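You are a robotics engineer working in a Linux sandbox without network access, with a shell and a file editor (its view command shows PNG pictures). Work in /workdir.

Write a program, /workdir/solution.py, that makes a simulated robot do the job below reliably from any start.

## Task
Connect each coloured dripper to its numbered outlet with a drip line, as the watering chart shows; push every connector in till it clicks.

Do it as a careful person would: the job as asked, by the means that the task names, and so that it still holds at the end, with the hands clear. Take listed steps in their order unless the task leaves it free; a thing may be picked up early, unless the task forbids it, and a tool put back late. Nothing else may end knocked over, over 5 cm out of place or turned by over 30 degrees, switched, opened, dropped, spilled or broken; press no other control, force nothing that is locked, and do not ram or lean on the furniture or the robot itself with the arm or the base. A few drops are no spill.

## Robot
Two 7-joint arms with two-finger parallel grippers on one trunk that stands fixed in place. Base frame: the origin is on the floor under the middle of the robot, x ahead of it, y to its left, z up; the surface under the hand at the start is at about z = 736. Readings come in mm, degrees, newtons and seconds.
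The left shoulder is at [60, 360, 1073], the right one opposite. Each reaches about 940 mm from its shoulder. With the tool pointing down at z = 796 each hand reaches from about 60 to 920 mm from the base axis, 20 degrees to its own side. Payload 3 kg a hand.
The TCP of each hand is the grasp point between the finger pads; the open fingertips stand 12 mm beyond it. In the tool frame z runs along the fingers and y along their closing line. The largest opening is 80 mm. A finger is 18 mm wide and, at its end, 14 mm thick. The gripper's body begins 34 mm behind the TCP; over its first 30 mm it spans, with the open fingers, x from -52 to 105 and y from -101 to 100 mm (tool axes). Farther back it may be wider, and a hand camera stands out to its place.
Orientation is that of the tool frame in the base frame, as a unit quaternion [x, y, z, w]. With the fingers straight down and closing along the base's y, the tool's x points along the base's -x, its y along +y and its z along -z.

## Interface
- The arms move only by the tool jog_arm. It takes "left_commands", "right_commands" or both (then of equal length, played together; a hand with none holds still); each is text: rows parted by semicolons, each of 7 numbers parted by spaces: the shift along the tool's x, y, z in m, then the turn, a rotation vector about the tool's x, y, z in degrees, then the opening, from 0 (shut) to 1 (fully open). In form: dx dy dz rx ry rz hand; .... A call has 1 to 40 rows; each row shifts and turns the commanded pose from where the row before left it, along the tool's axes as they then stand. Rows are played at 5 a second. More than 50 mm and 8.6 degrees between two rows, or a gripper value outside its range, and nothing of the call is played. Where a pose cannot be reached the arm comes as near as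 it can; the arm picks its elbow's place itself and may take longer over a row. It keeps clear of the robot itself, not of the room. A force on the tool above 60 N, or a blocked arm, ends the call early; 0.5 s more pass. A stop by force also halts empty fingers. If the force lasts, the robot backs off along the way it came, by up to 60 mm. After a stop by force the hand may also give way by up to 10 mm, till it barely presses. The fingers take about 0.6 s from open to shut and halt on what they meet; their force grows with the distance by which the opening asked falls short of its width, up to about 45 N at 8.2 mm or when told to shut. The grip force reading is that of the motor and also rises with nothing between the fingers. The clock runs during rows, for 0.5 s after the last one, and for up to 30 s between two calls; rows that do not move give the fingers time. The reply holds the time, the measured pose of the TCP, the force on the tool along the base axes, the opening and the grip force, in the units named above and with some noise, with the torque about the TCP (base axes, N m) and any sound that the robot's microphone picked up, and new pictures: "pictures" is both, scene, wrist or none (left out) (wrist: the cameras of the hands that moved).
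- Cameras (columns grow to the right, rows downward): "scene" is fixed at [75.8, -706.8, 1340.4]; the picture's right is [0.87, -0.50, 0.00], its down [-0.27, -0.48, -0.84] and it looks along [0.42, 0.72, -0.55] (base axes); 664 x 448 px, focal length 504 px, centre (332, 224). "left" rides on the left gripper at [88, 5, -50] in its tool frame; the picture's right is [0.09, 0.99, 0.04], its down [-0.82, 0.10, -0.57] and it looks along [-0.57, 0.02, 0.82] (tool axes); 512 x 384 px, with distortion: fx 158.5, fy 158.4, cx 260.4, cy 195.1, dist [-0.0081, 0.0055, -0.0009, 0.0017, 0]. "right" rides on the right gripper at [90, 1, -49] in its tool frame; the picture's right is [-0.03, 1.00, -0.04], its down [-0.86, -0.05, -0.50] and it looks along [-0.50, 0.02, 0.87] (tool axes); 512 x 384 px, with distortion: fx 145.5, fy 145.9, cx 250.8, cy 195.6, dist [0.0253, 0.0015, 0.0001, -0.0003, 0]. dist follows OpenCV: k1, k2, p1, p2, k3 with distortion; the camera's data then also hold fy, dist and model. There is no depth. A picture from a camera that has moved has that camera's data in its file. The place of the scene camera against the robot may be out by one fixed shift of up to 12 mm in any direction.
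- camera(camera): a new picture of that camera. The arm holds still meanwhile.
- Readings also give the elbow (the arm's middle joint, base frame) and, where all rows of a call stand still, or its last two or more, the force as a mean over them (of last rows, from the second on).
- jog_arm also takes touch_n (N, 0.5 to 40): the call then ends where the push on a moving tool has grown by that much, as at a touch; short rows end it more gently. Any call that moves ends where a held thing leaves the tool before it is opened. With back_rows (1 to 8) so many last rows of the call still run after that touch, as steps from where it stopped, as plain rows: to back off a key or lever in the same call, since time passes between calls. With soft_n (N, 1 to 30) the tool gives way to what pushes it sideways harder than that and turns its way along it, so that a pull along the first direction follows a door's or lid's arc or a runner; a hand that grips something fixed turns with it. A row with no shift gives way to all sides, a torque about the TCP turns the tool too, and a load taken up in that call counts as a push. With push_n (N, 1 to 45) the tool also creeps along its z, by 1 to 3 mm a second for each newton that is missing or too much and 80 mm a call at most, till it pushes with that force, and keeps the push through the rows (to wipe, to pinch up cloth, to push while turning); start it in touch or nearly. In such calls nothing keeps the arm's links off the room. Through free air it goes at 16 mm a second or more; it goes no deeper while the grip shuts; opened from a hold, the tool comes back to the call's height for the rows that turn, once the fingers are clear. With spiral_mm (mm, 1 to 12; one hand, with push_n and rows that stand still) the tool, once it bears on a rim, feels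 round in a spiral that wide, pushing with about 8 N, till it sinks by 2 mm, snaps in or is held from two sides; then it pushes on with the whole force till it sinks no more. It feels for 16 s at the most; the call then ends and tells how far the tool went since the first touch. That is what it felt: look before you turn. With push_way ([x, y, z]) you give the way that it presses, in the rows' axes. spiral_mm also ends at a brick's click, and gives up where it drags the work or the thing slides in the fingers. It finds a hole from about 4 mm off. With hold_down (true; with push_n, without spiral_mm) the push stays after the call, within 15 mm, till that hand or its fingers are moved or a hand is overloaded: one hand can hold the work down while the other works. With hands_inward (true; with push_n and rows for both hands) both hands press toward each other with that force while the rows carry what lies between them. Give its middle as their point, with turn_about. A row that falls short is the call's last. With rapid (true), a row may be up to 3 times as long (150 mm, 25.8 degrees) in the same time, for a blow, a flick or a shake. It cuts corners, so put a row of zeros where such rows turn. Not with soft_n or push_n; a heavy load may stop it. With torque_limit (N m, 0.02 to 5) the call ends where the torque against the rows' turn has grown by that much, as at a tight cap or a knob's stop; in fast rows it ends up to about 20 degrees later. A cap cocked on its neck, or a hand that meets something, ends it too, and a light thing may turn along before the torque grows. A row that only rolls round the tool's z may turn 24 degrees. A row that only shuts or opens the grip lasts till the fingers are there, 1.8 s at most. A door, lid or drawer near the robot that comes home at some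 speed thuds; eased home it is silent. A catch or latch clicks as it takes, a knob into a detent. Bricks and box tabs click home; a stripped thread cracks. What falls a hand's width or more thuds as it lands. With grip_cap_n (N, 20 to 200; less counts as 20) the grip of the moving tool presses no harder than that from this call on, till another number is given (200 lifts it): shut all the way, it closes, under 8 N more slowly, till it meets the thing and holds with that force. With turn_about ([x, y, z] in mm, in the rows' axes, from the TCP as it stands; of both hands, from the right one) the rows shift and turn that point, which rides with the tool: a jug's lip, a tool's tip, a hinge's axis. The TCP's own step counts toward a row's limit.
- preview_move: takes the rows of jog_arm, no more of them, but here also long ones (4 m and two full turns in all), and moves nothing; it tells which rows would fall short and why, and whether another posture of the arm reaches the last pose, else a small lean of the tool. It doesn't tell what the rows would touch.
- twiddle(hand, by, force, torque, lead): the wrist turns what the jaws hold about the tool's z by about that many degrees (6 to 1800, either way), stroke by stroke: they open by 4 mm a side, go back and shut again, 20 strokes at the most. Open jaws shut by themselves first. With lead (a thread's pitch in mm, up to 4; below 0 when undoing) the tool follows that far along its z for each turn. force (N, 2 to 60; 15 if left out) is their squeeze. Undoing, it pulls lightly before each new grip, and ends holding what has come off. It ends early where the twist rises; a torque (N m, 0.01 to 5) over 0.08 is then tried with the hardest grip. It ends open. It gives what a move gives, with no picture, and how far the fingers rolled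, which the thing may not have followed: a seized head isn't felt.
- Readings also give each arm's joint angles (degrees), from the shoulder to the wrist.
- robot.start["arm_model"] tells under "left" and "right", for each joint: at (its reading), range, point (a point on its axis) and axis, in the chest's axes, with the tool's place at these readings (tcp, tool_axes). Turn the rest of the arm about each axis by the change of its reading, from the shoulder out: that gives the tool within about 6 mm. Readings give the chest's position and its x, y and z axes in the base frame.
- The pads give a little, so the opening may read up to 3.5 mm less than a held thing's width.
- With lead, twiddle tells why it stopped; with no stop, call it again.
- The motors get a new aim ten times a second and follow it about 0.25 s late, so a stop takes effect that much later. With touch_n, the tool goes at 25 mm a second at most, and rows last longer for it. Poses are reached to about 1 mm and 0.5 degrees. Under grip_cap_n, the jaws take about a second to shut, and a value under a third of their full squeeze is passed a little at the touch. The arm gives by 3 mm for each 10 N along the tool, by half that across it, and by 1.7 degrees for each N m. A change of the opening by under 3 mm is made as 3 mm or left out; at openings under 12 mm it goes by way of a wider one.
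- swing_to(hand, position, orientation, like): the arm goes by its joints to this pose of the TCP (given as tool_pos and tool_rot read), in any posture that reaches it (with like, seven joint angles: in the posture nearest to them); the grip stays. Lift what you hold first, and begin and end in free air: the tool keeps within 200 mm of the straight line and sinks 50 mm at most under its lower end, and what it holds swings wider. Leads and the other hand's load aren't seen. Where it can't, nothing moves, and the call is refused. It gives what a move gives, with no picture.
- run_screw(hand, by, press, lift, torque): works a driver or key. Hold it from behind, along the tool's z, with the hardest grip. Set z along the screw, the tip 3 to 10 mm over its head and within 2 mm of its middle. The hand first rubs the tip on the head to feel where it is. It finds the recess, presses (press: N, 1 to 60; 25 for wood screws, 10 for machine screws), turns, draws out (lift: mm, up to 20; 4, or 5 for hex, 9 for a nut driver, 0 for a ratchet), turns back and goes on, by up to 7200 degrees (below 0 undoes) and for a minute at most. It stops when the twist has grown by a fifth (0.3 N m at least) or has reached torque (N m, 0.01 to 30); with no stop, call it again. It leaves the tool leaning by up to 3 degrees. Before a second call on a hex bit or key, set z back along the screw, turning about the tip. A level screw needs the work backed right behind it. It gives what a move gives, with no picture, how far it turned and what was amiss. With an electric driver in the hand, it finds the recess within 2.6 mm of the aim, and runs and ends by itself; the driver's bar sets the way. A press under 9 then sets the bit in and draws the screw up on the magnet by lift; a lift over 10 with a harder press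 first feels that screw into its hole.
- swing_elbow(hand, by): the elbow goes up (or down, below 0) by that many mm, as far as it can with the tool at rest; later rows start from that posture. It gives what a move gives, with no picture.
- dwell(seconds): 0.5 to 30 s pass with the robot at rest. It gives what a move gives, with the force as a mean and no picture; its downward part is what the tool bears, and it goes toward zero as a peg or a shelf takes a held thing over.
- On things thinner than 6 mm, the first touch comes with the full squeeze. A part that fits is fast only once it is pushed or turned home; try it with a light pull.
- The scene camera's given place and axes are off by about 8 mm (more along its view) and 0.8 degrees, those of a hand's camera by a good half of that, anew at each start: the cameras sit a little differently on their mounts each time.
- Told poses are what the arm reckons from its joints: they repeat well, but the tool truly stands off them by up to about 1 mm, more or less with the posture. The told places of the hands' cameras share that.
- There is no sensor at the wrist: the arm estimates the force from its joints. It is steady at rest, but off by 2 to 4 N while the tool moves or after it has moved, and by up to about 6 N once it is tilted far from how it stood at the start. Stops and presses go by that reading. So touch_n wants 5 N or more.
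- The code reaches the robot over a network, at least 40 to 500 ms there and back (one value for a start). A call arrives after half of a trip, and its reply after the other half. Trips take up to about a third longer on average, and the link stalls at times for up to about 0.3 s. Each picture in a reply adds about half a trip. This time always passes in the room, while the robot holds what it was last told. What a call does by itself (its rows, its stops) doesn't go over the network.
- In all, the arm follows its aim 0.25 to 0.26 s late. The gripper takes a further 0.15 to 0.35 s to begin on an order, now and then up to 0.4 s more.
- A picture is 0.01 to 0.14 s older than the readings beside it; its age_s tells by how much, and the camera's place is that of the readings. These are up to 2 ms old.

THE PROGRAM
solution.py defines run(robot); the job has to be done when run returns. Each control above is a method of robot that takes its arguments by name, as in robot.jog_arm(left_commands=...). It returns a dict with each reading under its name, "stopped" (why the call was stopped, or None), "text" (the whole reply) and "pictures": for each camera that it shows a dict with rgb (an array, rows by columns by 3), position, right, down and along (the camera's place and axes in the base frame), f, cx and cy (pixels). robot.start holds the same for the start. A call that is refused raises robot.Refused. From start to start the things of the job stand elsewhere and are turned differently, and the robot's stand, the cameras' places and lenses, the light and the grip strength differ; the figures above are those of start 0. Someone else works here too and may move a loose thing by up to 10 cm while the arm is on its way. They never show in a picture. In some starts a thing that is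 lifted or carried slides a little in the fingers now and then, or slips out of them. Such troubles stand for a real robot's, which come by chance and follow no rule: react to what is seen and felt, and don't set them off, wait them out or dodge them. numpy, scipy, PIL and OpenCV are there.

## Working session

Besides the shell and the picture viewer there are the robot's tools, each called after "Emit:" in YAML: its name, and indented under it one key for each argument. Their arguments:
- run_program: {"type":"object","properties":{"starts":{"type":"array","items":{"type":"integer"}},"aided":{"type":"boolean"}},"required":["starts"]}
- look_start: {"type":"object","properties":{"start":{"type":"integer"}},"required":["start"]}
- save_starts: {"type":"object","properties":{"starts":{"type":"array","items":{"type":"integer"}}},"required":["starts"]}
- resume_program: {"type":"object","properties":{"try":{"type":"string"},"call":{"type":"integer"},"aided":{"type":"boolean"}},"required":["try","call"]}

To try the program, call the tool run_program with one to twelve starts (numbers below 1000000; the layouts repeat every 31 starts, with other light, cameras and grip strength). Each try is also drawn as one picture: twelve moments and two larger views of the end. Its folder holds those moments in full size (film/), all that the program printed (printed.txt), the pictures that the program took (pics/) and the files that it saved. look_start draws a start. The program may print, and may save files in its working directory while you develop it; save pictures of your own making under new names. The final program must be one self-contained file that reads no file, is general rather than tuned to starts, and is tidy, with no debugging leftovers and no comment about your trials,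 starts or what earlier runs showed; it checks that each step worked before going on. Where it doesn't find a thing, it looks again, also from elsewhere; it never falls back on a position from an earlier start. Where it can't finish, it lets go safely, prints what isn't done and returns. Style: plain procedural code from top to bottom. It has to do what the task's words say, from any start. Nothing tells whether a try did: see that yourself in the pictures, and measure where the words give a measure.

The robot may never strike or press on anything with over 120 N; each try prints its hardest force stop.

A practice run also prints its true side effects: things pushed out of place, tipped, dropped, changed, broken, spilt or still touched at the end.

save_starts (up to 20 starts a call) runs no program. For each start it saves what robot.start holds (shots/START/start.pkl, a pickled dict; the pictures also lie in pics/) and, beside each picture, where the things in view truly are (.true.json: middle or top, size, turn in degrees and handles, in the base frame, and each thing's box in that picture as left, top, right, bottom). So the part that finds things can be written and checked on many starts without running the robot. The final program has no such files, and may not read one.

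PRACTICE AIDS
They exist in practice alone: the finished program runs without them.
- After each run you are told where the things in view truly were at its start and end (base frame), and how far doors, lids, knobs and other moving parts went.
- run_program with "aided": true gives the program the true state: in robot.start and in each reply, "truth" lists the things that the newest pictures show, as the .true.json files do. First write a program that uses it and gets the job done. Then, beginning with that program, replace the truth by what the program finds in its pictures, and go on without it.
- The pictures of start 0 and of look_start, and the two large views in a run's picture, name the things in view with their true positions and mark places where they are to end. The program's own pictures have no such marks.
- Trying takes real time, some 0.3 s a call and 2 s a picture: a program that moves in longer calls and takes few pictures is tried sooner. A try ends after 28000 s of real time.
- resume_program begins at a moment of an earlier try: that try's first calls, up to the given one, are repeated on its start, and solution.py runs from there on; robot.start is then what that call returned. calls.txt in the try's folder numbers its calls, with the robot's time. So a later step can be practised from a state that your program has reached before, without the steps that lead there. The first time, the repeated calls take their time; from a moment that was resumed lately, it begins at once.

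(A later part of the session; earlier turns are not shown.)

View /workdir/v/red_ends.png

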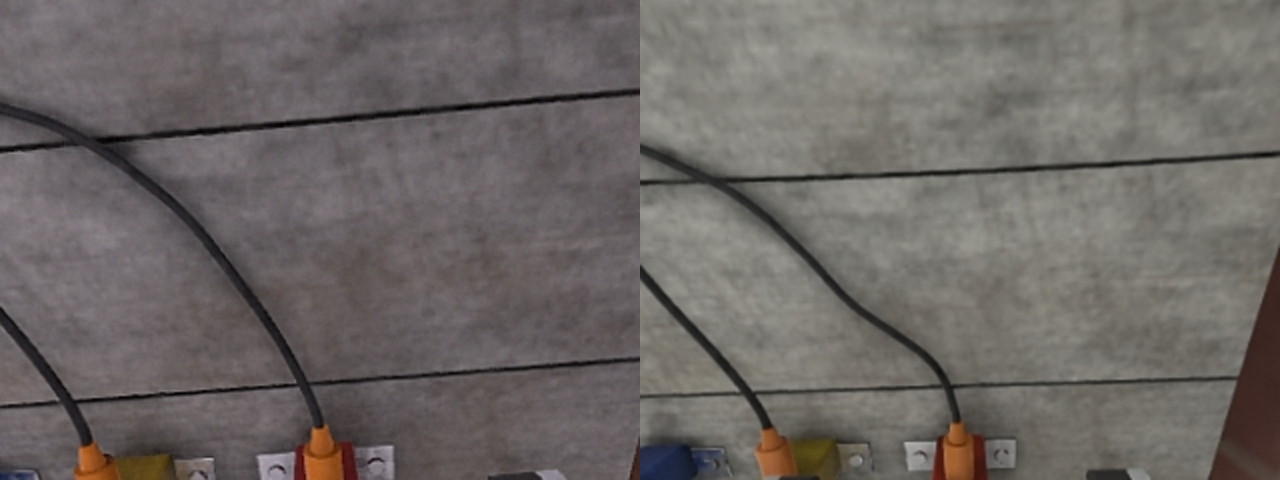

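View /workdir/runs/033_start317/film.png

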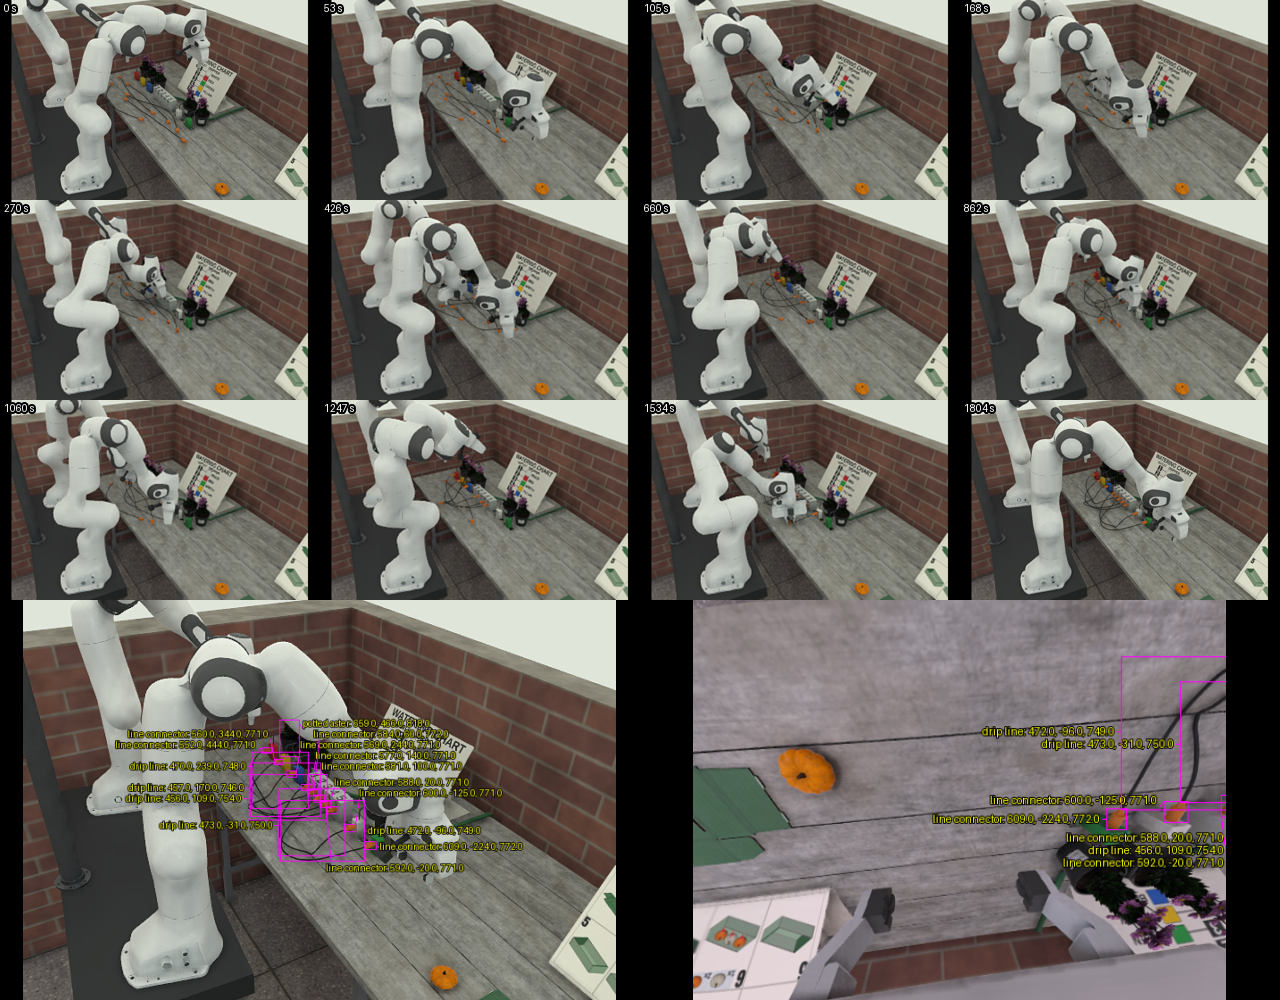

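Emit:
run_program:
  starts: [352,322,323,324,325,326,327,328,329,330]
  aided: false

```text
start 352: the simulator could not run this start; take another

start 322: the program ran to its end; ended at 1593 s after 737 calls; force stops 0; side effects: none; picture: runs/034_start322/film.png
truly, at the start (base frame, mm): drip line middle [375.0, 20.0, 739.0]; line connector middle [359.0, 278.0, 744.0], turned 21.0 degrees; line connector middle [442.0, -204.0, 744.0], turned -123.0 degrees; drip line middle [446.0, 26.0, 739.0]; line connector middle [383.0, 277.0, 744.0], turned 34.0 degrees; line connector middle [500.0, -226.0, 744.0], turned -141.0 degrees; drip line middle [519.0, 205.0, 739.0]; line connector middle [444.0, 465.0, 744.0], turned 16.0 degrees; line connector middle [590.0, -56.0, 744.0], turned -165.0 degrees; drip line middle [529.0, 67.0, 740.0]; line connector middle [551.0, 313.0, 745.0], turned 21.0 degrees; line connector middle [591.0, -176.0, 744.0], turned -147.0 degrees; drip line middle [498.0, 49.0, 739.0]; line connector middle [448.0, 295.0, 744.0], turned 40.0 degrees; line connector middle [556.0, -206.0, 744.0], turned -158.0 degrees; potted aster middle [716.0, -140.0, 838.0], turned -106.0 degrees
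truly, at the end (base frame, mm): drip line middle [451.0, 217.0, 752.0]; line connector middle [579.0, 66.0, 776.0], turned -87.0 degrees; drip line middle [453.0, 130.0, 752.0]; line connector middle [554.0, 310.0, 776.0], turned -83.0 degrees; line connector middle [587.0, -14.0, 776.0], turned -92.0 degrees; drip line middle [475.0, -138.0, 755.0]; line connector middle [583.0, 26.0, 776.0], turned -87.0 degrees; line connector middle [613.0, -257.0, 776.0], turned -84.0 degrees; drip line middle [454.0, 51.0, 756.0]; line connector middle [564.0, 210.0, 776.0], turned 96.0 degrees; line connector middle [592.0, -53.0, 776.0], turned 96.0 degrees; drip line middle [462.0, -47.0, 753.0]; line connector middle [603.0, -158.0, 776.0], turned -82.0 degrees; line connector middle [575.0, 106.0, 776.0], turned -86.0 degrees; baby pumpkin middle [547.0, -712.0, 756.0], turned -84.0 degrees; potted aster middle [665.0, 425.0, 823.0], turned -117.0 degrees
All five drippers are connected.

start 323: the program ran to its end; ended at 1273 s after 526 calls; force stops 2, the hardest at 60 N; side effects: none; picture: runs/034_start323/film.png
truly, at the start (base frame, mm): drip line middle [355.0, 192.0, 738.0]; line connector middle [368.0, 462.0, 744.0], turned -3.0 degrees; line connector middle [324.0, -76.0, 744.0], turned 170.0 degrees; drip line middle [333.0, 47.0, 739.0]; line connector middle [338.0, 311.0, 744.0], turned 163.0 degrees; line connector middle [367.0, -220.0, 744.0], turned 3.0 degrees; drip line middle [395.0, 90.0, 739.0]; line connector middle [401.0, 350.0, 744.0], turned 165.0 degrees; line connector middle [500.0, -146.0, 744.0], turned 39.0 degrees; drip line middle [552.0, -77.0, 739.0]; line connector middle [505.0, 185.0, 744.0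], turned 19.0 degrees; line connector middle [666.0, -307.0, 744.0], turned -119.0 degrees; drip line middle [485.0, 41.0, 738.0]; line connector middle [426.0, 305.0, 744.0], turned 13.0 degrees; line connector middle [539.0, -224.0, 744.0], turned -169.0 degrees; potted aster middle [623.0, 334.0, 824.0], turned -93.0 degrees
truly, at the end (base frame, mm): drip line middle [462.0, -130.0, 754.0]; line connector middle [610.0, -246.0, 776.0], turned 85.0 degrees; line connector middle [561.0, 34.0, 776.0], turned -80.0 degrees; drip line middle [416.0, 214.0, 751.0]; line connector middle [495.0, 414.0, 776.0], turned -79.0 degrees; line connector middle [554.0, 74.0, 776.0], turned 105.0 degrees; drip line middle [445.0, -45.0, 753.0]; line connector middle [593.0, -148.0, 776.0], turned 99.0 degrees; line connector middle [547.0, 113.0, 776.0], turned 161.0 degrees; drip line middle [426.0, 123.0, 753.0]; line connector middle [512.0, 315.0, 776.0], turned -79.0 degrees; line connector middle [568.0, -5.0, 776.0], turned -86.0 degrees; drip line middle [427.0, 55.0, 753.0]; line connector middle [529.0, 217.0, 776.0], turned -80.0 degrees; line connector middle [575.0, -45.0, 776.0], turned -84.0 degrees; potted aster middle [615.0, 442.0, 823.0], turned -47.0 degrees
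All five drippers are connected.

start 324: the program ran to its end; ended at 1213 s after 496 calls; force stops 0; side effects: none; picture: runs/034_start324/film.png
truly, at the start (base frame, mm): drip line middle [481.0, 27.0, 739.0]; line connector middle [483.0, 293.0, 744.0], turned 9.0 degrees; line connector middle [403.0, -227.0, 744.0], turned 155.0 degrees; drip line middle [490.0, -86.0, 741.0]; line connector middle [527.0, 179.0, 745.0], turned -36.0 degrees; line connector middle [440.0, -347.0, 744.0], turned 156.0 degrees; drip line middle [539.0, 82.0, 740.0]; line connector middle [587.0, 347.0, 744.0], turned -9.0 degrees; line connector middle [452.0, -171.0, 745.0], turned 166.0 degrees; drip line middle [567.0, -46.0, 739.0]; line connector middle [630.0, 212.0, 744.0], turned -32.0 degrees; line connector middle [495.0, -307.0, 744.0], turned 166.0 degrees; drip line middle [649.0, -10.0, 739.0]; line connector middle [671.0, 255.0, 744.0], turned 11.0 degrees; line connector middle [611.0, -276.0, 744.0], turned -175.0 degrees; potted aster middle [826.0, 210.0, 824.0], turned -108.0 degrees
truly, at the end (base frame, mm): drip line middle [593.0, 164.0, 752.0]; line connector middle [733.0, 325.0, 776.0], turned -98.0 degrees; line connector middle [677.0, -15.0, 776.0], turned -102.0 degrees; drip line middle [551.0, 3.0, 753.0]; line connector middle [701.0, 128.0, 776.0], turned -99.0 degrees; line connector middle [657.0, -133.0, 776.0], turned 87.0 degrees; drip line middle [535.0, -89.0, 753.0]; line connector middle [640.0, -237.0, 776.0], turned 79.0 degrees; line connector middle [683.0, 25.0, 776.0], turned -121.0 degrees; drip line middle [573.0, 74.0, 754.0]; line connector middle [717.0, 227.0, 776.0], turned -99.0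 degrees; line connector middle [664.0, -94.0, 776.0], turned -100.0 degrees; drip line middle [523.0, -178.0, 754.0]; line connector middle [624.0, -335.0, 776.0], turned 73.0 degrees; line connector middle [670.0, -55.0, 776.0], turned -99.0 degrees; baby pumpkin middle [439.0, -756.0, 755.0], turned -99.0 degrees
All five drippers are connected.

start 325: the program ran to its end; ended at 1240 s after 530 calls; force stops 0; side effects: none; picture: runs/034_start325/film.png
truly, at the start (base frame, mm): drip line middle [389.0, 198.0, 739.0]; line connector middle [457.0, 452.0, 743.0], turned 2.0 degrees; line connector middle [335.0, -58.0, 743.0], turned -174.0 degrees; drip line middle [388.0, 149.0, 738.0]; line connector middle [400.0, 417.0, 743.0], turned -8.0 degrees; line connector middle [413.0, -120.0, 743.0], turned -173.0 degrees; drip line middle [489.0, 211.0, 738.0]; line connector middle [471.0, 476.0, 743.0], turned -4.0 degrees; line connector middle [434.0, -36.0, 743.0], turned 142.0 degrees; drip line middle [529.0, 84.0, 738.0]; line connector middle [534.0, 352.0, 743.0], turned -20.0 degrees; line connector middle [469.0, -168.0, 743.0], turned 145.0 degrees; drip line middle [550.0, 154.0, 738.0]; line connector middle [531.0, 419.0, 743.0], turned 0.0 degrees; line connector middle [559.0, -115.0, 743.0], turned -176.0 degrees; potted aster middle [682.0, -233.0, 822.0], turned -77.0 degrees
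truly, at the end (base frame, mm): drip line middle [442.0, 255.0, 751.0]; line connector middle [550.0, 440.0, 775.0], turned -87.0 degrees; line connector middle [560.0, 95.0, 775.0], turned -92.0 degrees; drip line middle [440.0, 166.0, 752.0]; line connector middle [553.0, 340.0, 775.0], turned -87.0 degrees; line connector middle [562.0, 15.0, 775.0], turned -94.0 degrees; drip line middle [440.0, -95.0, 753.0]; line connector middle [570.0, -230.0, 775.0], turned 108.0 degrees; line connector middle [561.0, 55.0, 775.0], turned -88.0 degrees; drip line middle [432.0, 97.0, 751.0]; line connector middle [556.0, 240.0, 775.0], turned -87.0 degrees; line connector middle [563.0, -25.0, 775.0], turned -90.0 degrees; drip line middle [436.0, -12.0, 752.0]; line connector middle [567.0, -130.0, 775.0], turned -85.0 degrees; line connector middle [558.0, 135.0, 775.0], turned -92.0 degrees; potted aster middle [651.0, 449.0, 822.0], turned -130.0 degrees
All five drippers are connected.

start 326: the program ran to its end; ended at 1487 s after 613 calls; force stops 0; side effects: none; picture: runs/034_start326/film.png
truly, at the start (base frame, mm): drip line middle [362.0, 192.0, 735.0]; line connector middle [299.0, 446.0, 740.0], turned -2.0 degrees; line connector middle [364.0, -59.0, 740.0], turned 152.0 degrees; drip line middle [502.0, -56.0, 736.0]; line connector middle [494.0, 214.0, 740.0], turned 1.0 degrees; line connector middle [503.0, -326.0, 740.0], turned 177.0 degrees; drip line middle [431.0, 112.0, 735.0]; line connector middle [395.0, 379.0, 740.0], turned 0.0 degrees; line connector middle [440.0, -155.0, 740.0], turned 169.0 degrees; drip line middle [484.0, -7.0, 740.0]; line connector middle [522.0, 223.0, 742.0], turned -61.0 degrees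; line connector middle [544.0, -259.0, 741.0], turned -12.0 degrees; drip line middle [469.0, 179.0, 735.0]; line connector middle [418.0, 438.0, 740.0], turned 25.0 degrees; line connector middle [440.0, -86.0, 741.0], turned -177.0 degrees; potted aster middle [625.0, 356.0, 820.0], turned -72.0 degrees
truly, at the end (base frame, mm): drip line middle [423.0, 147.0, 749.0]; line connector middle [508.0, 336.0, 772.0], turned -78.0 degrees; line connector middle [565.0, 16.0, 772.0], turned -89.0 degrees; drip line middle [411.0, 239.0, 747.0]; line connector middle [491.0, 434.0, 772.0], turned -79.0 degrees; line connector middle [551.0, 94.0, 772.0], turned -82.0 degrees; drip line middle [443.0, -26.0, 749.0]; line connector middle [591.0, -127.0, 772.0], turned 100.0 degrees; line connector middle [544.0, 134.0, 772.0], turned -89.0 degrees; drip line middle [461.0, -111.0, 750.0]; line connector middle [609.0, -225.0, 772.0], turned -80.0 degrees; line connector middle [558.0, 55.0, 772.0], turned -81.0 degrees; drip line middle [423.0, 82.0, 748.0]; line connector middle [526.0, 237.0, 772.0], turned -78.0 degrees; line connector middle [572.0, -24.0, 772.0], turned 113.0 degrees; baby pumpkin middle [575.0, -683.0, 752.0], turned -80.0 degrees
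All five drippers are connected.

start 327: the program ran to its end; ended at 1302 s after 531 calls; force stops 0; side effects: none; picture: runs/034_start327/film.png
truly, at the start (base frame, mm): drip line middle [355.0, 68.0, 749.0]; line connector middle [477.0, 290.0, 755.0], turned -63.0 degrees; line connector middle [334.0, -194.0, 755.0], turned -161.0 degrees; drip line middle [446.0, -90.0, 749.0]; line connector middle [452.0, 173.0, 755.0], turned -12.0 degrees; line connector middle [356.0, -334.0, 755.0], turned 146.0 degrees; drip line middle [561.0, -41.0, 750.0]; line connector middle [523.0, 219.0, 755.0], turned -150.0 degrees; line connector middle [535.0, -308.0, 755.0], turned -7.0 degrees; drip line middle [551.0, -116.0, 751.0]; line connector middle [539.0, 136.0, 755.0], turned 19.0 degrees; line connector middle [420.0, -330.0, 755.0], turned 130.0 degrees; drip line middle [561.0, 55.0, 749.0]; line connector middle [622.0, 318.0, 755.0], turned -13.0 degrees; line connector middle [494.0, -207.0, 755.0], turned 166.0 degrees; potted aster middle [673.0, -256.0, 849.0], turned -64.0 degrees
truly, at the end (base frame, mm): drip line middle [493.0, 146.0, 763.0]; line connector middle [625.0, 312.0, 787.0], turned -96.0 degrees; line connector middle [587.0, -31.0, 787.0], turned -98.0 degrees; drip line middle [478.0, 54.0, 764.0]; line connector middle [614.0, 213.0, 787.0], turned -96.0 degrees; line connector middle [578.0, -110.0, 787.0], turned -99.0 degrees; drip line middle [441.0, -201.0, 764.0]; line connector middle [551.0, -354.0, 787.0], turned 83.0 degrees; line connector middle [582.0, -70.0, 787.0], turned 86.0 degrees; drip line middle [450.0, -113.0, 765.0]; line connector middle [562.0, -254.0, 787.0], turned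 -96.0 degrees; line connector middle [591.0, 10.0, 787.0], turned -96.0 degrees; drip line middle [460.0, -13.0, 763.0]; line connector middle [603.0, 114.0, 787.0], turned -96.0 degrees; line connector middle [574.0, -150.0, 787.0], turned -98.0 degrees; potted aster middle [738.0, 311.0, 834.0], turned -86.0 degrees
white: a connector is out of reach
All five drippers are connected.

start 328: the program ran to its end; ended at 55 s after 22 calls; force stops 0; side effects: none; picture: runs/034_start328/film.png
truly, at the start (base frame, mm): drip line middle [403.0, 21.0, 735.0]; line connector middle [431.0, 287.0, 739.0], turned -11.0 degrees; line connector middle [450.0, -237.0, 743.0], turned -157.0 degrees; drip line middle [422.0, -120.0, 735.0]; line connector middle [367.0, 135.0, 739.0], turned 6.0 degrees; line connector middle [362.0, -359.0, 739.0], turned 153.0 degrees; drip line middle [384.0, -73.0, 734.0]; line connector middle [428.0, 192.0, 739.0], turned 175.0 degrees; line connector middle [329.0, -336.0, 739.0], turned -5.0 degrees; drip line middle [487.0, -170.0, 734.0]; line connector middle [478.0, 96.0, 739.0], turned 4.0 degrees; line connector middle [413.0, -415.0, 739.0], turned 140.0 degrees; drip line middle [546.0, -76.0, 734.0]; line connector middle [614.0, 181.0, 739.0], turned -7.0 degrees; line connector middle [537.0, -338.0, 739.0], turned -168.0 degrees; potted aster middle [724.0, 168.0, 819.0], turned -106.0 degrees
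truly, at the end (base frame, mm): drip line middle [403.0, 21.0, 735.0]; line connector middle [450.0, -237.0, 743.0], turned -157.0 degrees; drip line middle [422.0, -120.0, 735.0]; line connector middle [367.0, 135.0, 739.0], turned 6.0 degrees; line connector middle [362.0, -359.0, 739.0], turned 153.0 degrees; drip line middle [384.0, -73.0, 734.0]; drip line middle [487.0, -170.0, 734.0]; line connector middle [478.0, 96.0, 739.0], turned 4.0 degrees; line connector middle [413.0, -415.0, 739.0], turned 140.0 degrees; drip line middle [546.0, -76.0, 734.0]; line connector middle [614.0, 181.0, 739.0], turned -7.0 degrees; line connector middle [537.0, -338.0, 739.0], turned -168.0 degrees; potted aster middle [707.0, 58.0, 828.0], turned -144.0 degrees; potted aster middle [724.0, 168.0, 819.0], turned -106.0 degrees; potted aster middle [661.0, -289.0, 833.0], turned -104.0 degrees; potted aster middle [728.0, 272.0, 818.0], turned -81.0 degrees
Cannot go on: the watering chart could not be read
Not connected: red, yellow, green, blue, white

start 329: the program ran to its end; ended at 1288 s after 569 calls; force stops 0; side effects: none; picture: runs/034_start329/film.png
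truly, at the start (base frame, mm): drip line middle [304.0, 144.0, 737.0]; line connector middle [274.0, 406.0, 742.0], turned -11.0 degrees; line connector middle [373.0, -116.0, 742.0], turned -171.0 degrees; drip line middle [388.0, 1.0, 737.0]; line connector middle [344.0, 268.0, 742.0], turned 10.0 degrees; line connector middle [425.0, -267.0, 742.0], turned -173.0 degrees; drip line middle [389.0, 219.0, 737.0]; line connector middle [305.0, 468.0, 742.0], turned 41.0 degrees; line connector middle [423.0, -47.0, 742.0], turned -170.0 degrees; drip line middle [435.0, 40.0, 737.0]; line connector middle [418.0, 309.0, 742.0], turned -170.0 degrees; line connector middle [432.0, -229.0, 742.0], turned -1.0 degrees; drip line middle [482.0, 127.0, 737.0]; line connector middle [480.0, 394.0, 742.0], turned 24.0 degrees; line connector middle [519.0, -134.0, 742.0], turned -154.0 degrees; potted aster middle [572.0, 492.0, 821.0], turned -44.0 degrees
truly, at the end (base frame, mm): drip line middle [397.0, 272.0, 750.0]; line connector middle [473.0, 469.0, 774.0], turned -77.0 degrees; line connector middle [541.0, 130.0, 774.0], turned -84.0 degrees; drip line middle [408.0, 187.0, 751.0]; line connector middle [493.0, 371.0, 774.0], turned -78.0 degrees; line connector middle [556.0, 52.0, 774.0], turned -80.0 degrees; drip line middle [413.0, 113.0, 751.0]; line connector middle [512.0, 273.0, 774.0], turned -78.0 degrees; line connector middle [564.0, 12.0, 774.0], turned -82.0 degrees; drip line middle [453.0, -76.0, 753.0]; line connector middle [604.0, -189.0, 775.0], turned 118.0 degrees; line connector middle [548.0, 91.0, 774.0], turned -79.0 degrees; drip line middle [433.0, 10.0, 752.0]; line connector middle [584.0, -91.0, 774.0], turned -58.0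 degrees; line connector middle [532.0, 170.0, 774.0], turned -85.0 degrees; potted aster middle [572.0, 492.0, 821.0], turned -44.0 degrees
All five drippers are connected.

start 330: the program ran to its end; ended at 1694 s after 684 calls; force stops 0; side effects: none; picture: runs/034_start330/film.png
truly, at the start (base frame, mm): drip line middle [285.0, 43.0, 739.0]; line connector middle [286.0, 308.0, 744.0], turned 21.0 degrees; line connector middle [284.0, -220.0, 744.0], turned -153.0 degrees; drip line middle [443.0, -207.0, 761.0]; line connector middle [589.0, -92.0, 796.0], turned 65.0 degrees; line connector middle [406.0, -453.0, 744.0], turned -5.0 degrees; drip line middle [445.0, 112.0, 739.0]; line connector middle [397.0, 378.0, 744.0], turned 8.0 degrees; line connector middle [472.0, -155.0, 744.0], turned 178.0 degrees; drip line middle [406.0, -115.0, 740.0]; line connector middle [343.0, 147.0, 744.0], turned 11.0 degrees; line connector middle [473.0, -376.0, 744.0], turned -165.0 degrees; drip line middle [460.0, 57.0, 741.0]; line connector middle [474.0, 325.0, 744.0], turned -2.0 degrees; line connector middle [387.0, -195.0, 745.0], turned 152.0 degrees; potted aster middle [603.0, -247.0, 838.0], turned -113.0 degrees
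truly, at the end (base frame, mm): drip line middle [357.0, -126.0, 753.0]; line connector middle [487.0, -253.0, 776.0], turned -83.0 degrees; line connector middle [484.0, 12.0, 776.0], turned -95.0 degrees; drip line middle [372.0, 142.0, 751.0]; line connector middle [485.0, -28.0, 776.0], turned 91.0 degrees; drip line middle [367.0, 50.0, 751.0]; line connector middle [486.0, -108.0, 776.0], turned -91.0 degrees; drip line middle [361.0, -215.0, 753.0]; line connector middle [488.0, -353.0, 776.0], turned 89.0 degrees; line connector middle [485.0, -68.0, 776.0], turned -93.0 degrees; drip line middle [358.0, -25.0, 751.0]; line connector middle [483.0, 117.0, 776.0], turned -84.0 degrees; line connector middle [486.0, -148.0, 776.0], turned -91.0 degrees; potted aster middle [604.0, 324.0, 823.0], turned -132.0 degrees; baby pumpkin middle [380.0, -799.0, 756.0], turned -89.0 degrees; potted aster middle [602.0, 219.0, 824.0], turned -79.0 degrees
yellow: a connector is out of reach
All five drippers are connected.
```

```bash
cd /workdir && ls runs/034_start328 runs/034_start328/pics && cat runs/034_start328/printed.txt && cat src/c_station.py
```

```text
runs/034_start328:
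calls.txt
film
film.png
pics
printed.txt
solution.py

runs/034_start328/pics:
000_left.json
000_left.png
000_right.json
000_right.png
000_scene.json
000_scene.png
001_left.json
001_left.png
001_right.json
001_right.png
002_left.json
002_left.png
002_right.json
002_right.png
003_left.json
003_left.png
003_right.json
003_right.png
005_left.json
005_left.png
005_right.json
005_right.png
006_left.json
006_left.png
006_right.json
006_right.png
007_left.json
007_left.png
007_right.json
007_right.png
009_left.json
009_left.png
009_right.json
009_right.png
010_left.json
010_left.png
010_right.json
010_right.png
012_left.json
012_left.png
012_right.json
012_right.png
014_left.json
014_left.png
014_right.json
014_right.png
015_left.json
015_left.png
015_right.json
015_right.png
016_left.json
016_left.png
016_right.json
016_right.png
018_left.json
018_left.png
018_right.json
018_right.png
019_left.json
019_left.png
019_right.json
019_right.png
021_left.json
021_left.png
021_right.json
021_right.png
022_left.json
022_left.png
022_right.json
022_right.png
024_left.json
024_left.png
024_right.json
024_right.png
025_left.json
025_left.png
025_right.json
025_right.png
026_left.json
026_left.png
026_right.json
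026_right.png
028_left.json
028_left.png
028_right.json
028_right.png
029_left.json
029_left.png
029_right.json
029_right.png
030_left.json
030_left.png
030_right.json
030_right.png
Cannot go on: the watering chart could not be read
Not connected: red, yellow, green, blue, white
# ---------------------------------------------------------------- ports and chart

def rebase(job, origin, along):
    """Move the bench frame to that origin, with its y axis along that level direction."""
    along = unit(np.array([along[0], along[1], 0.0])) * np.sign(along[1])
    job.origin = job.origin + job.axes @ origin
    job.axes = job.axes @ np.stack([np.cross(along, UP), along, UP], 1)


def dripper_row(job, views):
    """Rough middles of the four coloured drippers, which stand in one row; None if not seen."""
    spots = []
    for view in views:
        for name, pixel, size in colour_blobs(job, view):
            place = at_height(view, sight_lines(view, pixel), 35)[0]
            depth = (place - view.eye) @ view.axes[:, 2]
            area = size * (depth / view.lens[0, 0]) ** 2 * depth / length(place - view.eye)
            if 600 < area < 4500 and 400 < place[0] < 900 and abs(place[1]) < 650:
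                spots.append((name, place))
    best = None
    for (_, one), (_, two) in itertools.combinations(spots, 2):
        along = unit(one - two + 1e-9)
        if length(one - two) > 250 and abs(along[0]) < 0.5:
            near = [(n, p) for n, p in spots if abs((p - one) @ np.cross(along, UP)) < 18]
            if len({n for n, _ in near}) == len(HUES) and len(near) > len(best or []):
                best = near
    return best and [np.median([p for n, p in best if n == name], 0) for name in HUES]


def find_row(job):
    """Set a rough bench frame from the drippers, seen from high up."""
    views = []
    for x, y, z in ((470, 170, 320), (540, 240, 340), (420, 130, 360)):
        views += look_from(job, {h: at(x, SIDE[h] * y, z) for h in HANDS})
        balance_white(job, views, grid(np.arange(450, 520, 4), np.arange(-300, 300, 4), 0))
        row = dripper_row(job, views)
        if row:
            right, left = min(row, key=lambda p: p[1]), max(row, key=lambda p: p[1])
            rebase(job, (left + right) / 2 * [1, 1, 0], left - right)
            rebase(job, -8 * AHEAD, (0, 1))
            job.row_end = {h: SIDE[h] * length(left - right) / 2 for h in HANDS}
            return
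    raise Stuck("the drippers were not found")


def calibrate(job):
    """Look at the bench from several sides to correct both cameras and find its height."""
    middle = {"left": job.row_end["left"] - 180, "right": job.row_end["left"] - 600}
    stances = ((-90, -50, 185, 0, -25, 0), (-125, 40, 165, 50, -20, 0), (-125, 10, 150, 0, -10, 25),
               (-110, 0, 110, 0, 10, 0), (-125, -10, 150, 0, -10, -25), (-125, -40, 165, -50, -20, 0),
               (-90, 60, 185, 0, -25, 0))
    views = []
    for lower in (0, 30):
        for x, y, z, *angles in stances:
            views += look_from(job, {h: at(x, middle[h] + y, z - lower, *angles) for h in HANDS})
        heights = [fit_mount(job, h, [v for v in views if v.hand == h], middle[h]) for h in HANDS]
        if None not in heights and abs(heights[0] - heights[1]) < 3:
            rebase(job, np.mean(heights) * UP, (0, 1))
            for view in views:
                place_view(job, view)
            balance_white(job, views, grid(np.arange(-230, -20, 4), np.arange(-400, 300, 4), 0))
            return
    raise Stuck("the cameras do not agree on the bench top")


def dark_spots(job, view):
    """Small round dark spots near the plane of the ports, as (eye, ray, colour around)."""
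    points = grid(0, view.eye[1] + np.arange(-190, 190, 0.5), np.arange(15, 65, 0.5))
    colours, _ = sample(view, view.rgb * job.gain[view.hand].astype(np.float32), points)
    bright = blur(colours.max(2), 2)
    ring = [(int(11 * np.cos(a)), int(11 * np.sin(a))) for a in np.arange(16) * np.pi / 8]
    around = np.min([np.roll(bright, shift, (0, 1)) for shift in ring], 0)
    pit = blur(bright, 7) - blur(bright, 2.5)
    spots = []
    for r, c in np.argwhere((pit == cv2.dilate(pit, np.ones((9, 9)))) & (bright < 0.82 * around - 0.01)):
        if 12 < r < pit.shape[0] - 12 and 12 < c < pit.shape[1] - 12:
            colour = np.median([colours[r + i, c + j] for i, j in ring], 0)
            spots.append((view.eye, points[r, c] - view.eye, colour))
    return spots


def holes_in_row(job, views):
    """Places and surrounding colours of the holes that lie in one level row, left to right."""
    def on_plane(plane):
        normal = np.array([1.0, -plane[1] / 300, 0.0])
        return eyes + rays * ((plane[0] - eyes @ normal) / (rays @ normal))[:, None]

    def gaps(plane):
        points = on_plane(plane)
        return points[:, None] - points

    spots = [spot for view in views for spot in dark_spots(job, view)]
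    if len(spots) < 10:
        return []
    eyes, rays, colours = map(np.array, zip(*spots))
    plane = max(itertools.product(np.arange(-25.0, 26), np.arange(-16.0, 17)),
                key=lambda p: np.exp(-(length(gaps(p)) / 2) ** 2).sum())
    same = length(gaps(plane)) < 4
    plane = least_squares(lambda p: gaps(p)[same].ravel(), plane, loss="cauchy").x
    points = on_plane(plane)
    level = np.abs(points[:, 2] - np.median(points[same.sum(1) > 1, 2])) < 2.5
    holes = []
    for k in np.argsort(-points[:, 1]):
        group = same[k] & level
        if group.sum() > 1:
            weights = unit(rays[group])[:, 0] ** 4
            holes.append((np.average(points[group], 0, weights), np.median(colours[group], 0)))
            level &= ~group
    return holes


def colour_name(rgb):
    hue, saturation, _ = cv2.cvtColor(np.float32([[rgb]]), cv2.COLOR_RGB2HSV)[0, 0]
    return "white" if saturation < 0.3 else min(HUES, key=lambda name: hue_gap(hue, HUES[name]))


def name_ports(holes):
    """Outlets are five evenly spaced holes on grey, the others are drippers; None if not so."""
    names = [colour_name(colour) for _, colour in holes]
    for first in range(len(holes) - len(COLOURS) + 1):
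        run = slice(first, first + len(COLOURS))
        if set(names[run]) == {"white"} and np.ptp(np.diff([p[1] for p, _ in holes[run]])) < 4:
            names[run] = range(1, len(COLOURS) + 1)
            if len(set(names)) == len(names) == 2 * len(COLOURS):
                return {name: place for name, (place, _) in zip(names, holes)}
    return None


def find_ports(job):
    """Pass along the row, find its ten holes and set the final bench frame by them."""
    left, right = job.row_end["left"], job.row_end["right"]
    views = []
    for shift, height in ((0, 90), (-35, 100), (20, 82)):
        for k in range(5):
            views += look_from(job, {"left": at(-60, left - 10 + shift - 85 * k, height, 0, 24),
                                     "right": at(-60, right + shift + 80 * (4 - k), height, 0, 24)})
        ports = name_ports(holes_in_row(job, views))
        if ports:
            places = {name: job.origin + job.axes @ place for name, place in ports.items()}
            row = list(ports.values())
            rebase(job, ports[3] * [1, 1, 0], row[0] - row[-1])
            job.ports = {name: (place - job.origin) @ job.axes for name, place in places.items()}
            ys = [place[1] for place in job.ports.values()]
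            job.row_end = {"left": max(ys), "right": min(ys)}
            job.limit = {"left": max(ys) + 75, "right": min(ys) - 345}
            trace("ports", job.origin, [p for p in job.ports.values()])
            mark(job, "ports")
            return
    raise Stuck("the outlets and the drippers' holes were not found")


def swatch_column(job, views):
    """Places of the chart's four coloured swatches, which stand one above the other."""
    seen = {name: [] for name in HUES}
    for view in views:
        for name, pixel, _ in colour_blobs(job, view):
            seen[name].append((view.eye, view.axes @ sight_lines(view, pixel)[0]))
    spots = []
    for name, sightings in seen.items():
        for pair in itertools.combinations(sightings, 2):
            point, miss = meeting_point(*map(np.array, zip(*pair)))
            if miss < 2.5 and 120 < point[0] < 400 and abs(point[1]) < 250 and 35 < point[2] < 350:
                spots.append((name, point))
    columns = [[(n, p) for n, p in spots if abs(p[1] - seed[1]) < 6] for _, seed in spots]
    column = max(columns, key=lambda c: (len({n for n, _ in c}), len(c)), default=[])
    return {name: np.median([p for n, p in column if n == name], 0) for name in {n for n, _ in column}}


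def chart_rows(views, swatches):
    """The outlet of each colour; white has the free row that also begins with a number tile."""
    def row_start(row):
        across, down = np.meshgrid(np.arange(1.2, 2.8, 0.05), np.arange(-0.35, 0.36, 0.05))
        points = places[0] + (row + down[..., None]) * step + across[..., None] * [0, length(step), 0]
        strips = [sample(view, view.rgb.mean(2) / np.percentile(view.rgb, 97), points) for view in views]
        return sum(grey * ok for grey, ok in strips).sum(0) / np.ma.masked_equal(sum(ok for _, ok in strips).sum(0), 0)

    if len(swatches) < len(HUES):
        return None
    names = sorted(swatches, key=lambda name: -swatches[name][2])
    places = np.array([swatches[name] for name in names])
    drops = places[0, 2] - places[:, 2]
    rows = list(np.round(drops / np.median(np.diff(drops))).astype(int))
    step = (places[-1] - places[0]) / rows[-1]
    if len(set(rows)) < len(rows) or rows[-1] >= len(COLOURS) or np.abs(drops / step[2] + rows).max() > 0.25:
        return None
    usual = np.ma.array([row_start(row) for row in rows]).mean(0)
    gaps = {row: abs(row_start(row) - usual) / usual.mean()
            for row in range(rows[-1] + 1 - len(COLOURS), len(COLOURS)) if row not in rows}
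    trace("chart", {r: (round(float(g.mean()), 3), int(g.count())) for r, g in gaps.items()})
    alike = [row for row, gap in gaps.items() if gap.count() > 0.6 * gap.size and gap.mean() < 0.17]
    order = sorted(zip(rows + alike, names + ["white"]))
    return {name: number for number, (_, name) in enumerate(order, 1)} if len(alike) == 1 else None


def read_chart(job):
    views = []
    for height, pitch in ((230, 22), (270, 18), (200, 26)):
        for ys in ((130, -130), (40, -220), (220, -40)):
            views += look_from(job, {h: at(-60, y, height, -y / 6, pitch) for h, y in zip(HANDS, ys)})
        facing = [view for view in views if abs(view.eye[1]) < 200]
        job.chart = chart_rows(facing, swatch_column(job, facing)) or {}
        if job.chart:
            return
    raise Stuck("the watering chart could not be read")
```

```bash
cd /workdir && cat src/h_line.py && cat runs/034_start328/calls.txt | cut -c1-200
```

```text
# ---------------------------------------------------------------- one line

HANG_HEIGHT = 590.0             # of the held tail, when the line hangs clear of everything
DROOP = 40.0                    # how far a held line runs on before it hangs straight down
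TOPPLE = 60.0                   # how far a hanging end comes along as it is laid down
ATTEMPTS = 8


def holding_up(job, hand, x, y, z, yaw=0.0):
    """A pose with the held tail at that height, from which the line hangs down over (x, y)."""
    aside = length((np.array([x, y, z + 150]) - shoulder(job, hand))[1:])
    axes = leaning(yaw, min(roomy_pitch(job, hand, x + 40, aside), z / 8))
    connector = in_hand(job, hand, (np.zeros(3), axes))
    droop = 2 * DROOP * np.sin(np.radians(45 - connector.tilt / 2)) * direction(connector.yaw)
    return np.array([x, y, z]) + droop - tail_of(connector), axes


def lift_clear(job, hand):
    """Lift the held line from among the others, keeping it drawn, till it hangs free."""
    y = tail_of(in_hand(job, hand))[1]
    bounds = [y - 300 * SIDE[hand], shoulder(job, hand)[1] - 420 * SIDE[hand]]
    bounds += [job.ports[port][1] + 60 * SIDE[hand] for port in job.plugged]
    top = np.clip(max(bounds, key=lambda bound: bound * SIDE[hand]), -350, 350)
    for share, z in ((0, 250), (0.5, 420), (1, HANG_HEIGHT)):
        carry(job, {hand: [holding_up(job, hand, LANE - 15, y + share * (top - y), z)]})
        raise_elbow(job, hand)


def lay_out(job, hand, spot, last_y):
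    """Lower the hanging end onto that spot, and lay the line out till the hand is at last_y."""
    def pose_at(aside):
        x = min(spot[0] + np.interp(aside, (260, LINE_LENGTH), (0, 40)), LANE + 25)
        z = np.interp(aside, (0, 90, 250, LINE_LENGTH), (530, 480, 350, 130))
        return holding_up(job, hand, x, spot[1] + way * (aside - TOPPLE), z, way * aside / 12)

    way = np.sign(last_y - spot[1])
    span = min(abs(last_y - spot[1]) + TOPPLE, LINE_LENGTH)
    carry(job, {hand: [shifted(pose_at(0), (HANG_HEIGHT - 530) * UP)]})
    for part in np.linspace(0, span, 9).reshape(3, 3):
        raise_elbow(job, hand)
        if not move(job, {hand: [pose_at(aside) for aside in part]}, step=10, turn=4):
            check_holds(job)
            carry(job, {hand: [pose_at(part[-1])]})
    raise_elbow(job, hand)
    trace("laid", hand, np.round(job.reading[hand + "_joint angles"]))
    check_holds(job)


def tug(job, hand):
    """Draw the line straight, away from its anchor; tell whether it came taut at its full length."""
    anchor = anchor_for(job, hand)
    carry(job, {hand: [tail_pose(job, hand, anchor, LINE_LENGTH - 25)]})
    move(job, {hand: [tail_pose(job, hand, anchor, LINE_LENGTH + 30)]}, step=1.7, touch_n=6)
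    taut = bool(job.reading["stopped"])
    trace("tug", hand, taut, length(tail_of(in_hand(job, hand)) - anchor), [force(job, h) for h in HANDS])
    check_holds(job)
    move(job, {hand: [tail_pose(job, hand, anchor, LINE_LENGTH - 25)]}, step=15)
    return taut


def take_first_end(job):
    """Take any loose line by one end, above all one that the next connection would cover."""
    def worth(connector):
        inward = SIDE[hand] * (job.ports[job.goal[hand]][1] - connector.centre[1])
        return 200 * (inward > -70) + 0.25 * inward - 400 * (SIDE[hand] * connector.axis[1] < -0.3)

    for hand, stretch in (("right", (job.row_end["right"] - 120, 20)), ("left", (job.limit["left"] - 40, 40)),
                          ("right", (job.limit["right"] + 40, -100))):
        if take(job, hand, stretch, worth):
            return
        park(job, hand)
    raise Mishap("no loose line can be taken")


def take_second_end(job, hand):
    """Take the loose end of the line that is held or plugged at its other end, and prove it by a tug."""
    def worth(connector):
        expected = connector.centre if job.last_seen[hand] is None else job.last_seen[hand]
        astray = length((connector.centre - expected) * [0.5, 1, 0])
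        near_enough = length(tail_of(connector) - anchor_for(job, hand)) < LINE_LENGTH + 20
        return -30 * astray if astray < 70 and near_enough else None

    if job.last_seen[hand] is None:
        stretch = anchor_for(job, hand)[1] + SIDE[hand] * np.array([30, 450])
    else:
        stretch = job.last_seen[hand][1] + np.array([-55, 55])
    if not take(job, hand, stretch, worth):
        job.last_seen[hand] = None
        raise Mishap("the other end of the line cannot be taken")
    if not tug(job, hand):
        lay_down(job, hand)
        job.failed_at += [job.last_seen[hand]] * 4
        job.last_seen[hand] = None
        raise Mishap("the end that was taken belongs to another line")


def share_line(job, holder):
    """Lay the far end of the held line out for the other hand; together they bring it to its ports."""
    def cost(points):
        to_take, to_hold = ((points - shoulder(job, h))[..., :2] for h in (hand, holder))
        across = np.abs(to_hold[..., 1])
        beyond = [length(to_take) - 690, length(to_hold) - 640, (across - 430) / 4, across - 520]
        return np.maximum(beyond, 0).sum(0) + 2 * overtwist(job, hand, points, 95 * SIDE[hand])

    hand = OTHER[holder]
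    spot = clear_spot(job, cost)
    lift_clear(job, holder)
    lay_out(job, holder, spot, job.limit[holder] - 20 * SIDE[holder])
    job.last_seen[hand] = spot
    take_second_end(job, hand)
    y = job.ports[job.goal["left"]][1]
    carry(job, {"left": [easy(job, "left", LANE, y, CARRY_HEIGHT + 25)],
                "right": [easy(job, "right", LANE, y - LINE_LENGTH + 20, CARRY_HEIGHT + 25)]})
    carry(job, {"right": [easy(job, "right", LANE + 30, y - LINE_LENGTH + 70)]})


def plug_in_alone(job, port):
    """With the right hand, lay the far end of the held line out to the right, and plug the near one in."""
    y = job.ports[port][1]
    spot = clear_spot(job, lambda points: np.interp(y - points[..., 1], (0, 270, 360, 410, 910), (280, 18, 0, 0, 300)))
    lift_clear(job, "right")
    lay_out(job, "right", spot, y - 30)
    plug_in(job, "right", port)
    withdraw(job, "right")
    job.last_seen["right"] = spot


def connect_once(job):
    """Go on with one line from wherever it stands."""
    if job.plugged.isdisjoint(job.goal.values()):
        if not any(job.held.values()):
            take_first_end(job)
        if job.held["right"] and job.goal["right"] in COLOURS:
            plug_in_alone(job, job.goal["left"])
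        else:
            share_line(job, "right" if job.held["right"] else "left")
    for hand, port in job.goal.items():
        if port not in job.plugged:
            if not job.held[hand]:
                take_second_end(job, hand)
            plug_in(job, hand, port)
            park(job, hand)


def connect(job, colour):
    """Join a dripper to its outlet, beginning afresh after each mishap."""
    pair = sorted((colour, job.chart[colour]), key=lambda port: -job.ports[port][1])
    job.goal, job.last_seen, job.failed_at = dict(zip(HANDS, pair)), dict.fromkeys(HANDS), []
    for attempts_left in reversed(range(ATTEMPTS)):
        if job.plugged.issuperset(pair):
            return
        try:
            connect_once(job)
        except (Mishap, job.robot.Refused) as mishap:
            print(f"{colour}: {mishap}")
            trace("MISHAP", colour, mishap)
            for hand in HANDS:
                if not (job.held[hand] and attempts_left):
                    lay_down(job, hand)


def inspect(job):
    """Look at every port again, press home what has not clicked, and forget what has come out."""
    for hand in HANDS:
        own = [port for port in job.plugged if SIDE[hand] * (job.ports[port][1] - 20) > 0]
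        for port in sorted(own, key=lambda p: -SIDE[hand] * job.ports[p][1]):
            try:
                make_sure(job, hand, port)
            except Mishap as mishap:
                print(mishap)
        park(job, hand)
    mark(job, "inspect")


def run(robot):
    job = SimpleNamespace(
        robot=robot, reading=dict(robot.start, pictures={}), origin=ROUGH_BENCH_HEIGHT * UP, axes=np.eye(3),
        aim={h: read_pose(robot.start, h) for h in HANDS}, opening=dict.fromkeys(HANDS, WIDE),
        mount={h: np.zeros(6) for h in HANDS}, gain={}, held=dict.fromkeys(HANDS),
        last_seen=dict.fromkeys(HANDS), clicks=0, hauls_left=4,
        ports={}, chart={}, goal={}, plugged=set(), clicked=set())
    try:
        find_row(job)
        calibrate(job)
        find_ports(job)
        read_chart(job)
        mark(job, "ready")
        for hand in HANDS:
            park(job, hand)
        with contextlib.suppress(Mishap):
            clear_row(job)
        for _ in range(2):
            for colour in sorted(COLOURS, key=lambda c: -job.ports[c][1]):
                trace("=====", colour)
                connect(job, colour)
                mark(job, "line")
            inspect(job)
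            if job.plugged == set(job.ports):
                break
    except (Stuck, robot.Refused) as trouble:
        print("Cannot go on:", trouble)
        for hand in HANDS:
            if job.opening[hand] == 0:
                with contextlib.suppress(robot.Refused):
                    lay_down(job, hand)
    undone = [colour for colour in COLOURS if not job.clicked >= {colour, job.chart.get(colour)}]
    print("Not connected: " + ", ".join(undone) if undone else "All five drippers are connected.")
1 1.8 s jog_arm
2 4.4 s jog_arm
3 6.9 s jog_arm
4 9.6 s jog_arm
5 11.8 s jog_arm
6 13.8 s jog_arm
7 16.5 s jog_arm
8 19.0 s jog_arm
9 25.2 s jog_arm
10 26.9 s jog_arm
11 28.6 s jog_arm
12 30.6 s jog_arm
13 32.4 s jog_arm
14 36.4 s jog_arm
15 38.8 s jog_arm
16 41.7 s jog_arm
17 43.7 s jog_arm
18 45.5 s jog_arm
19 47.8 s jog_arm
20 50.1 s jog_arm
21 52.1 s jog_arm
22 54.7 s jog_arm
```

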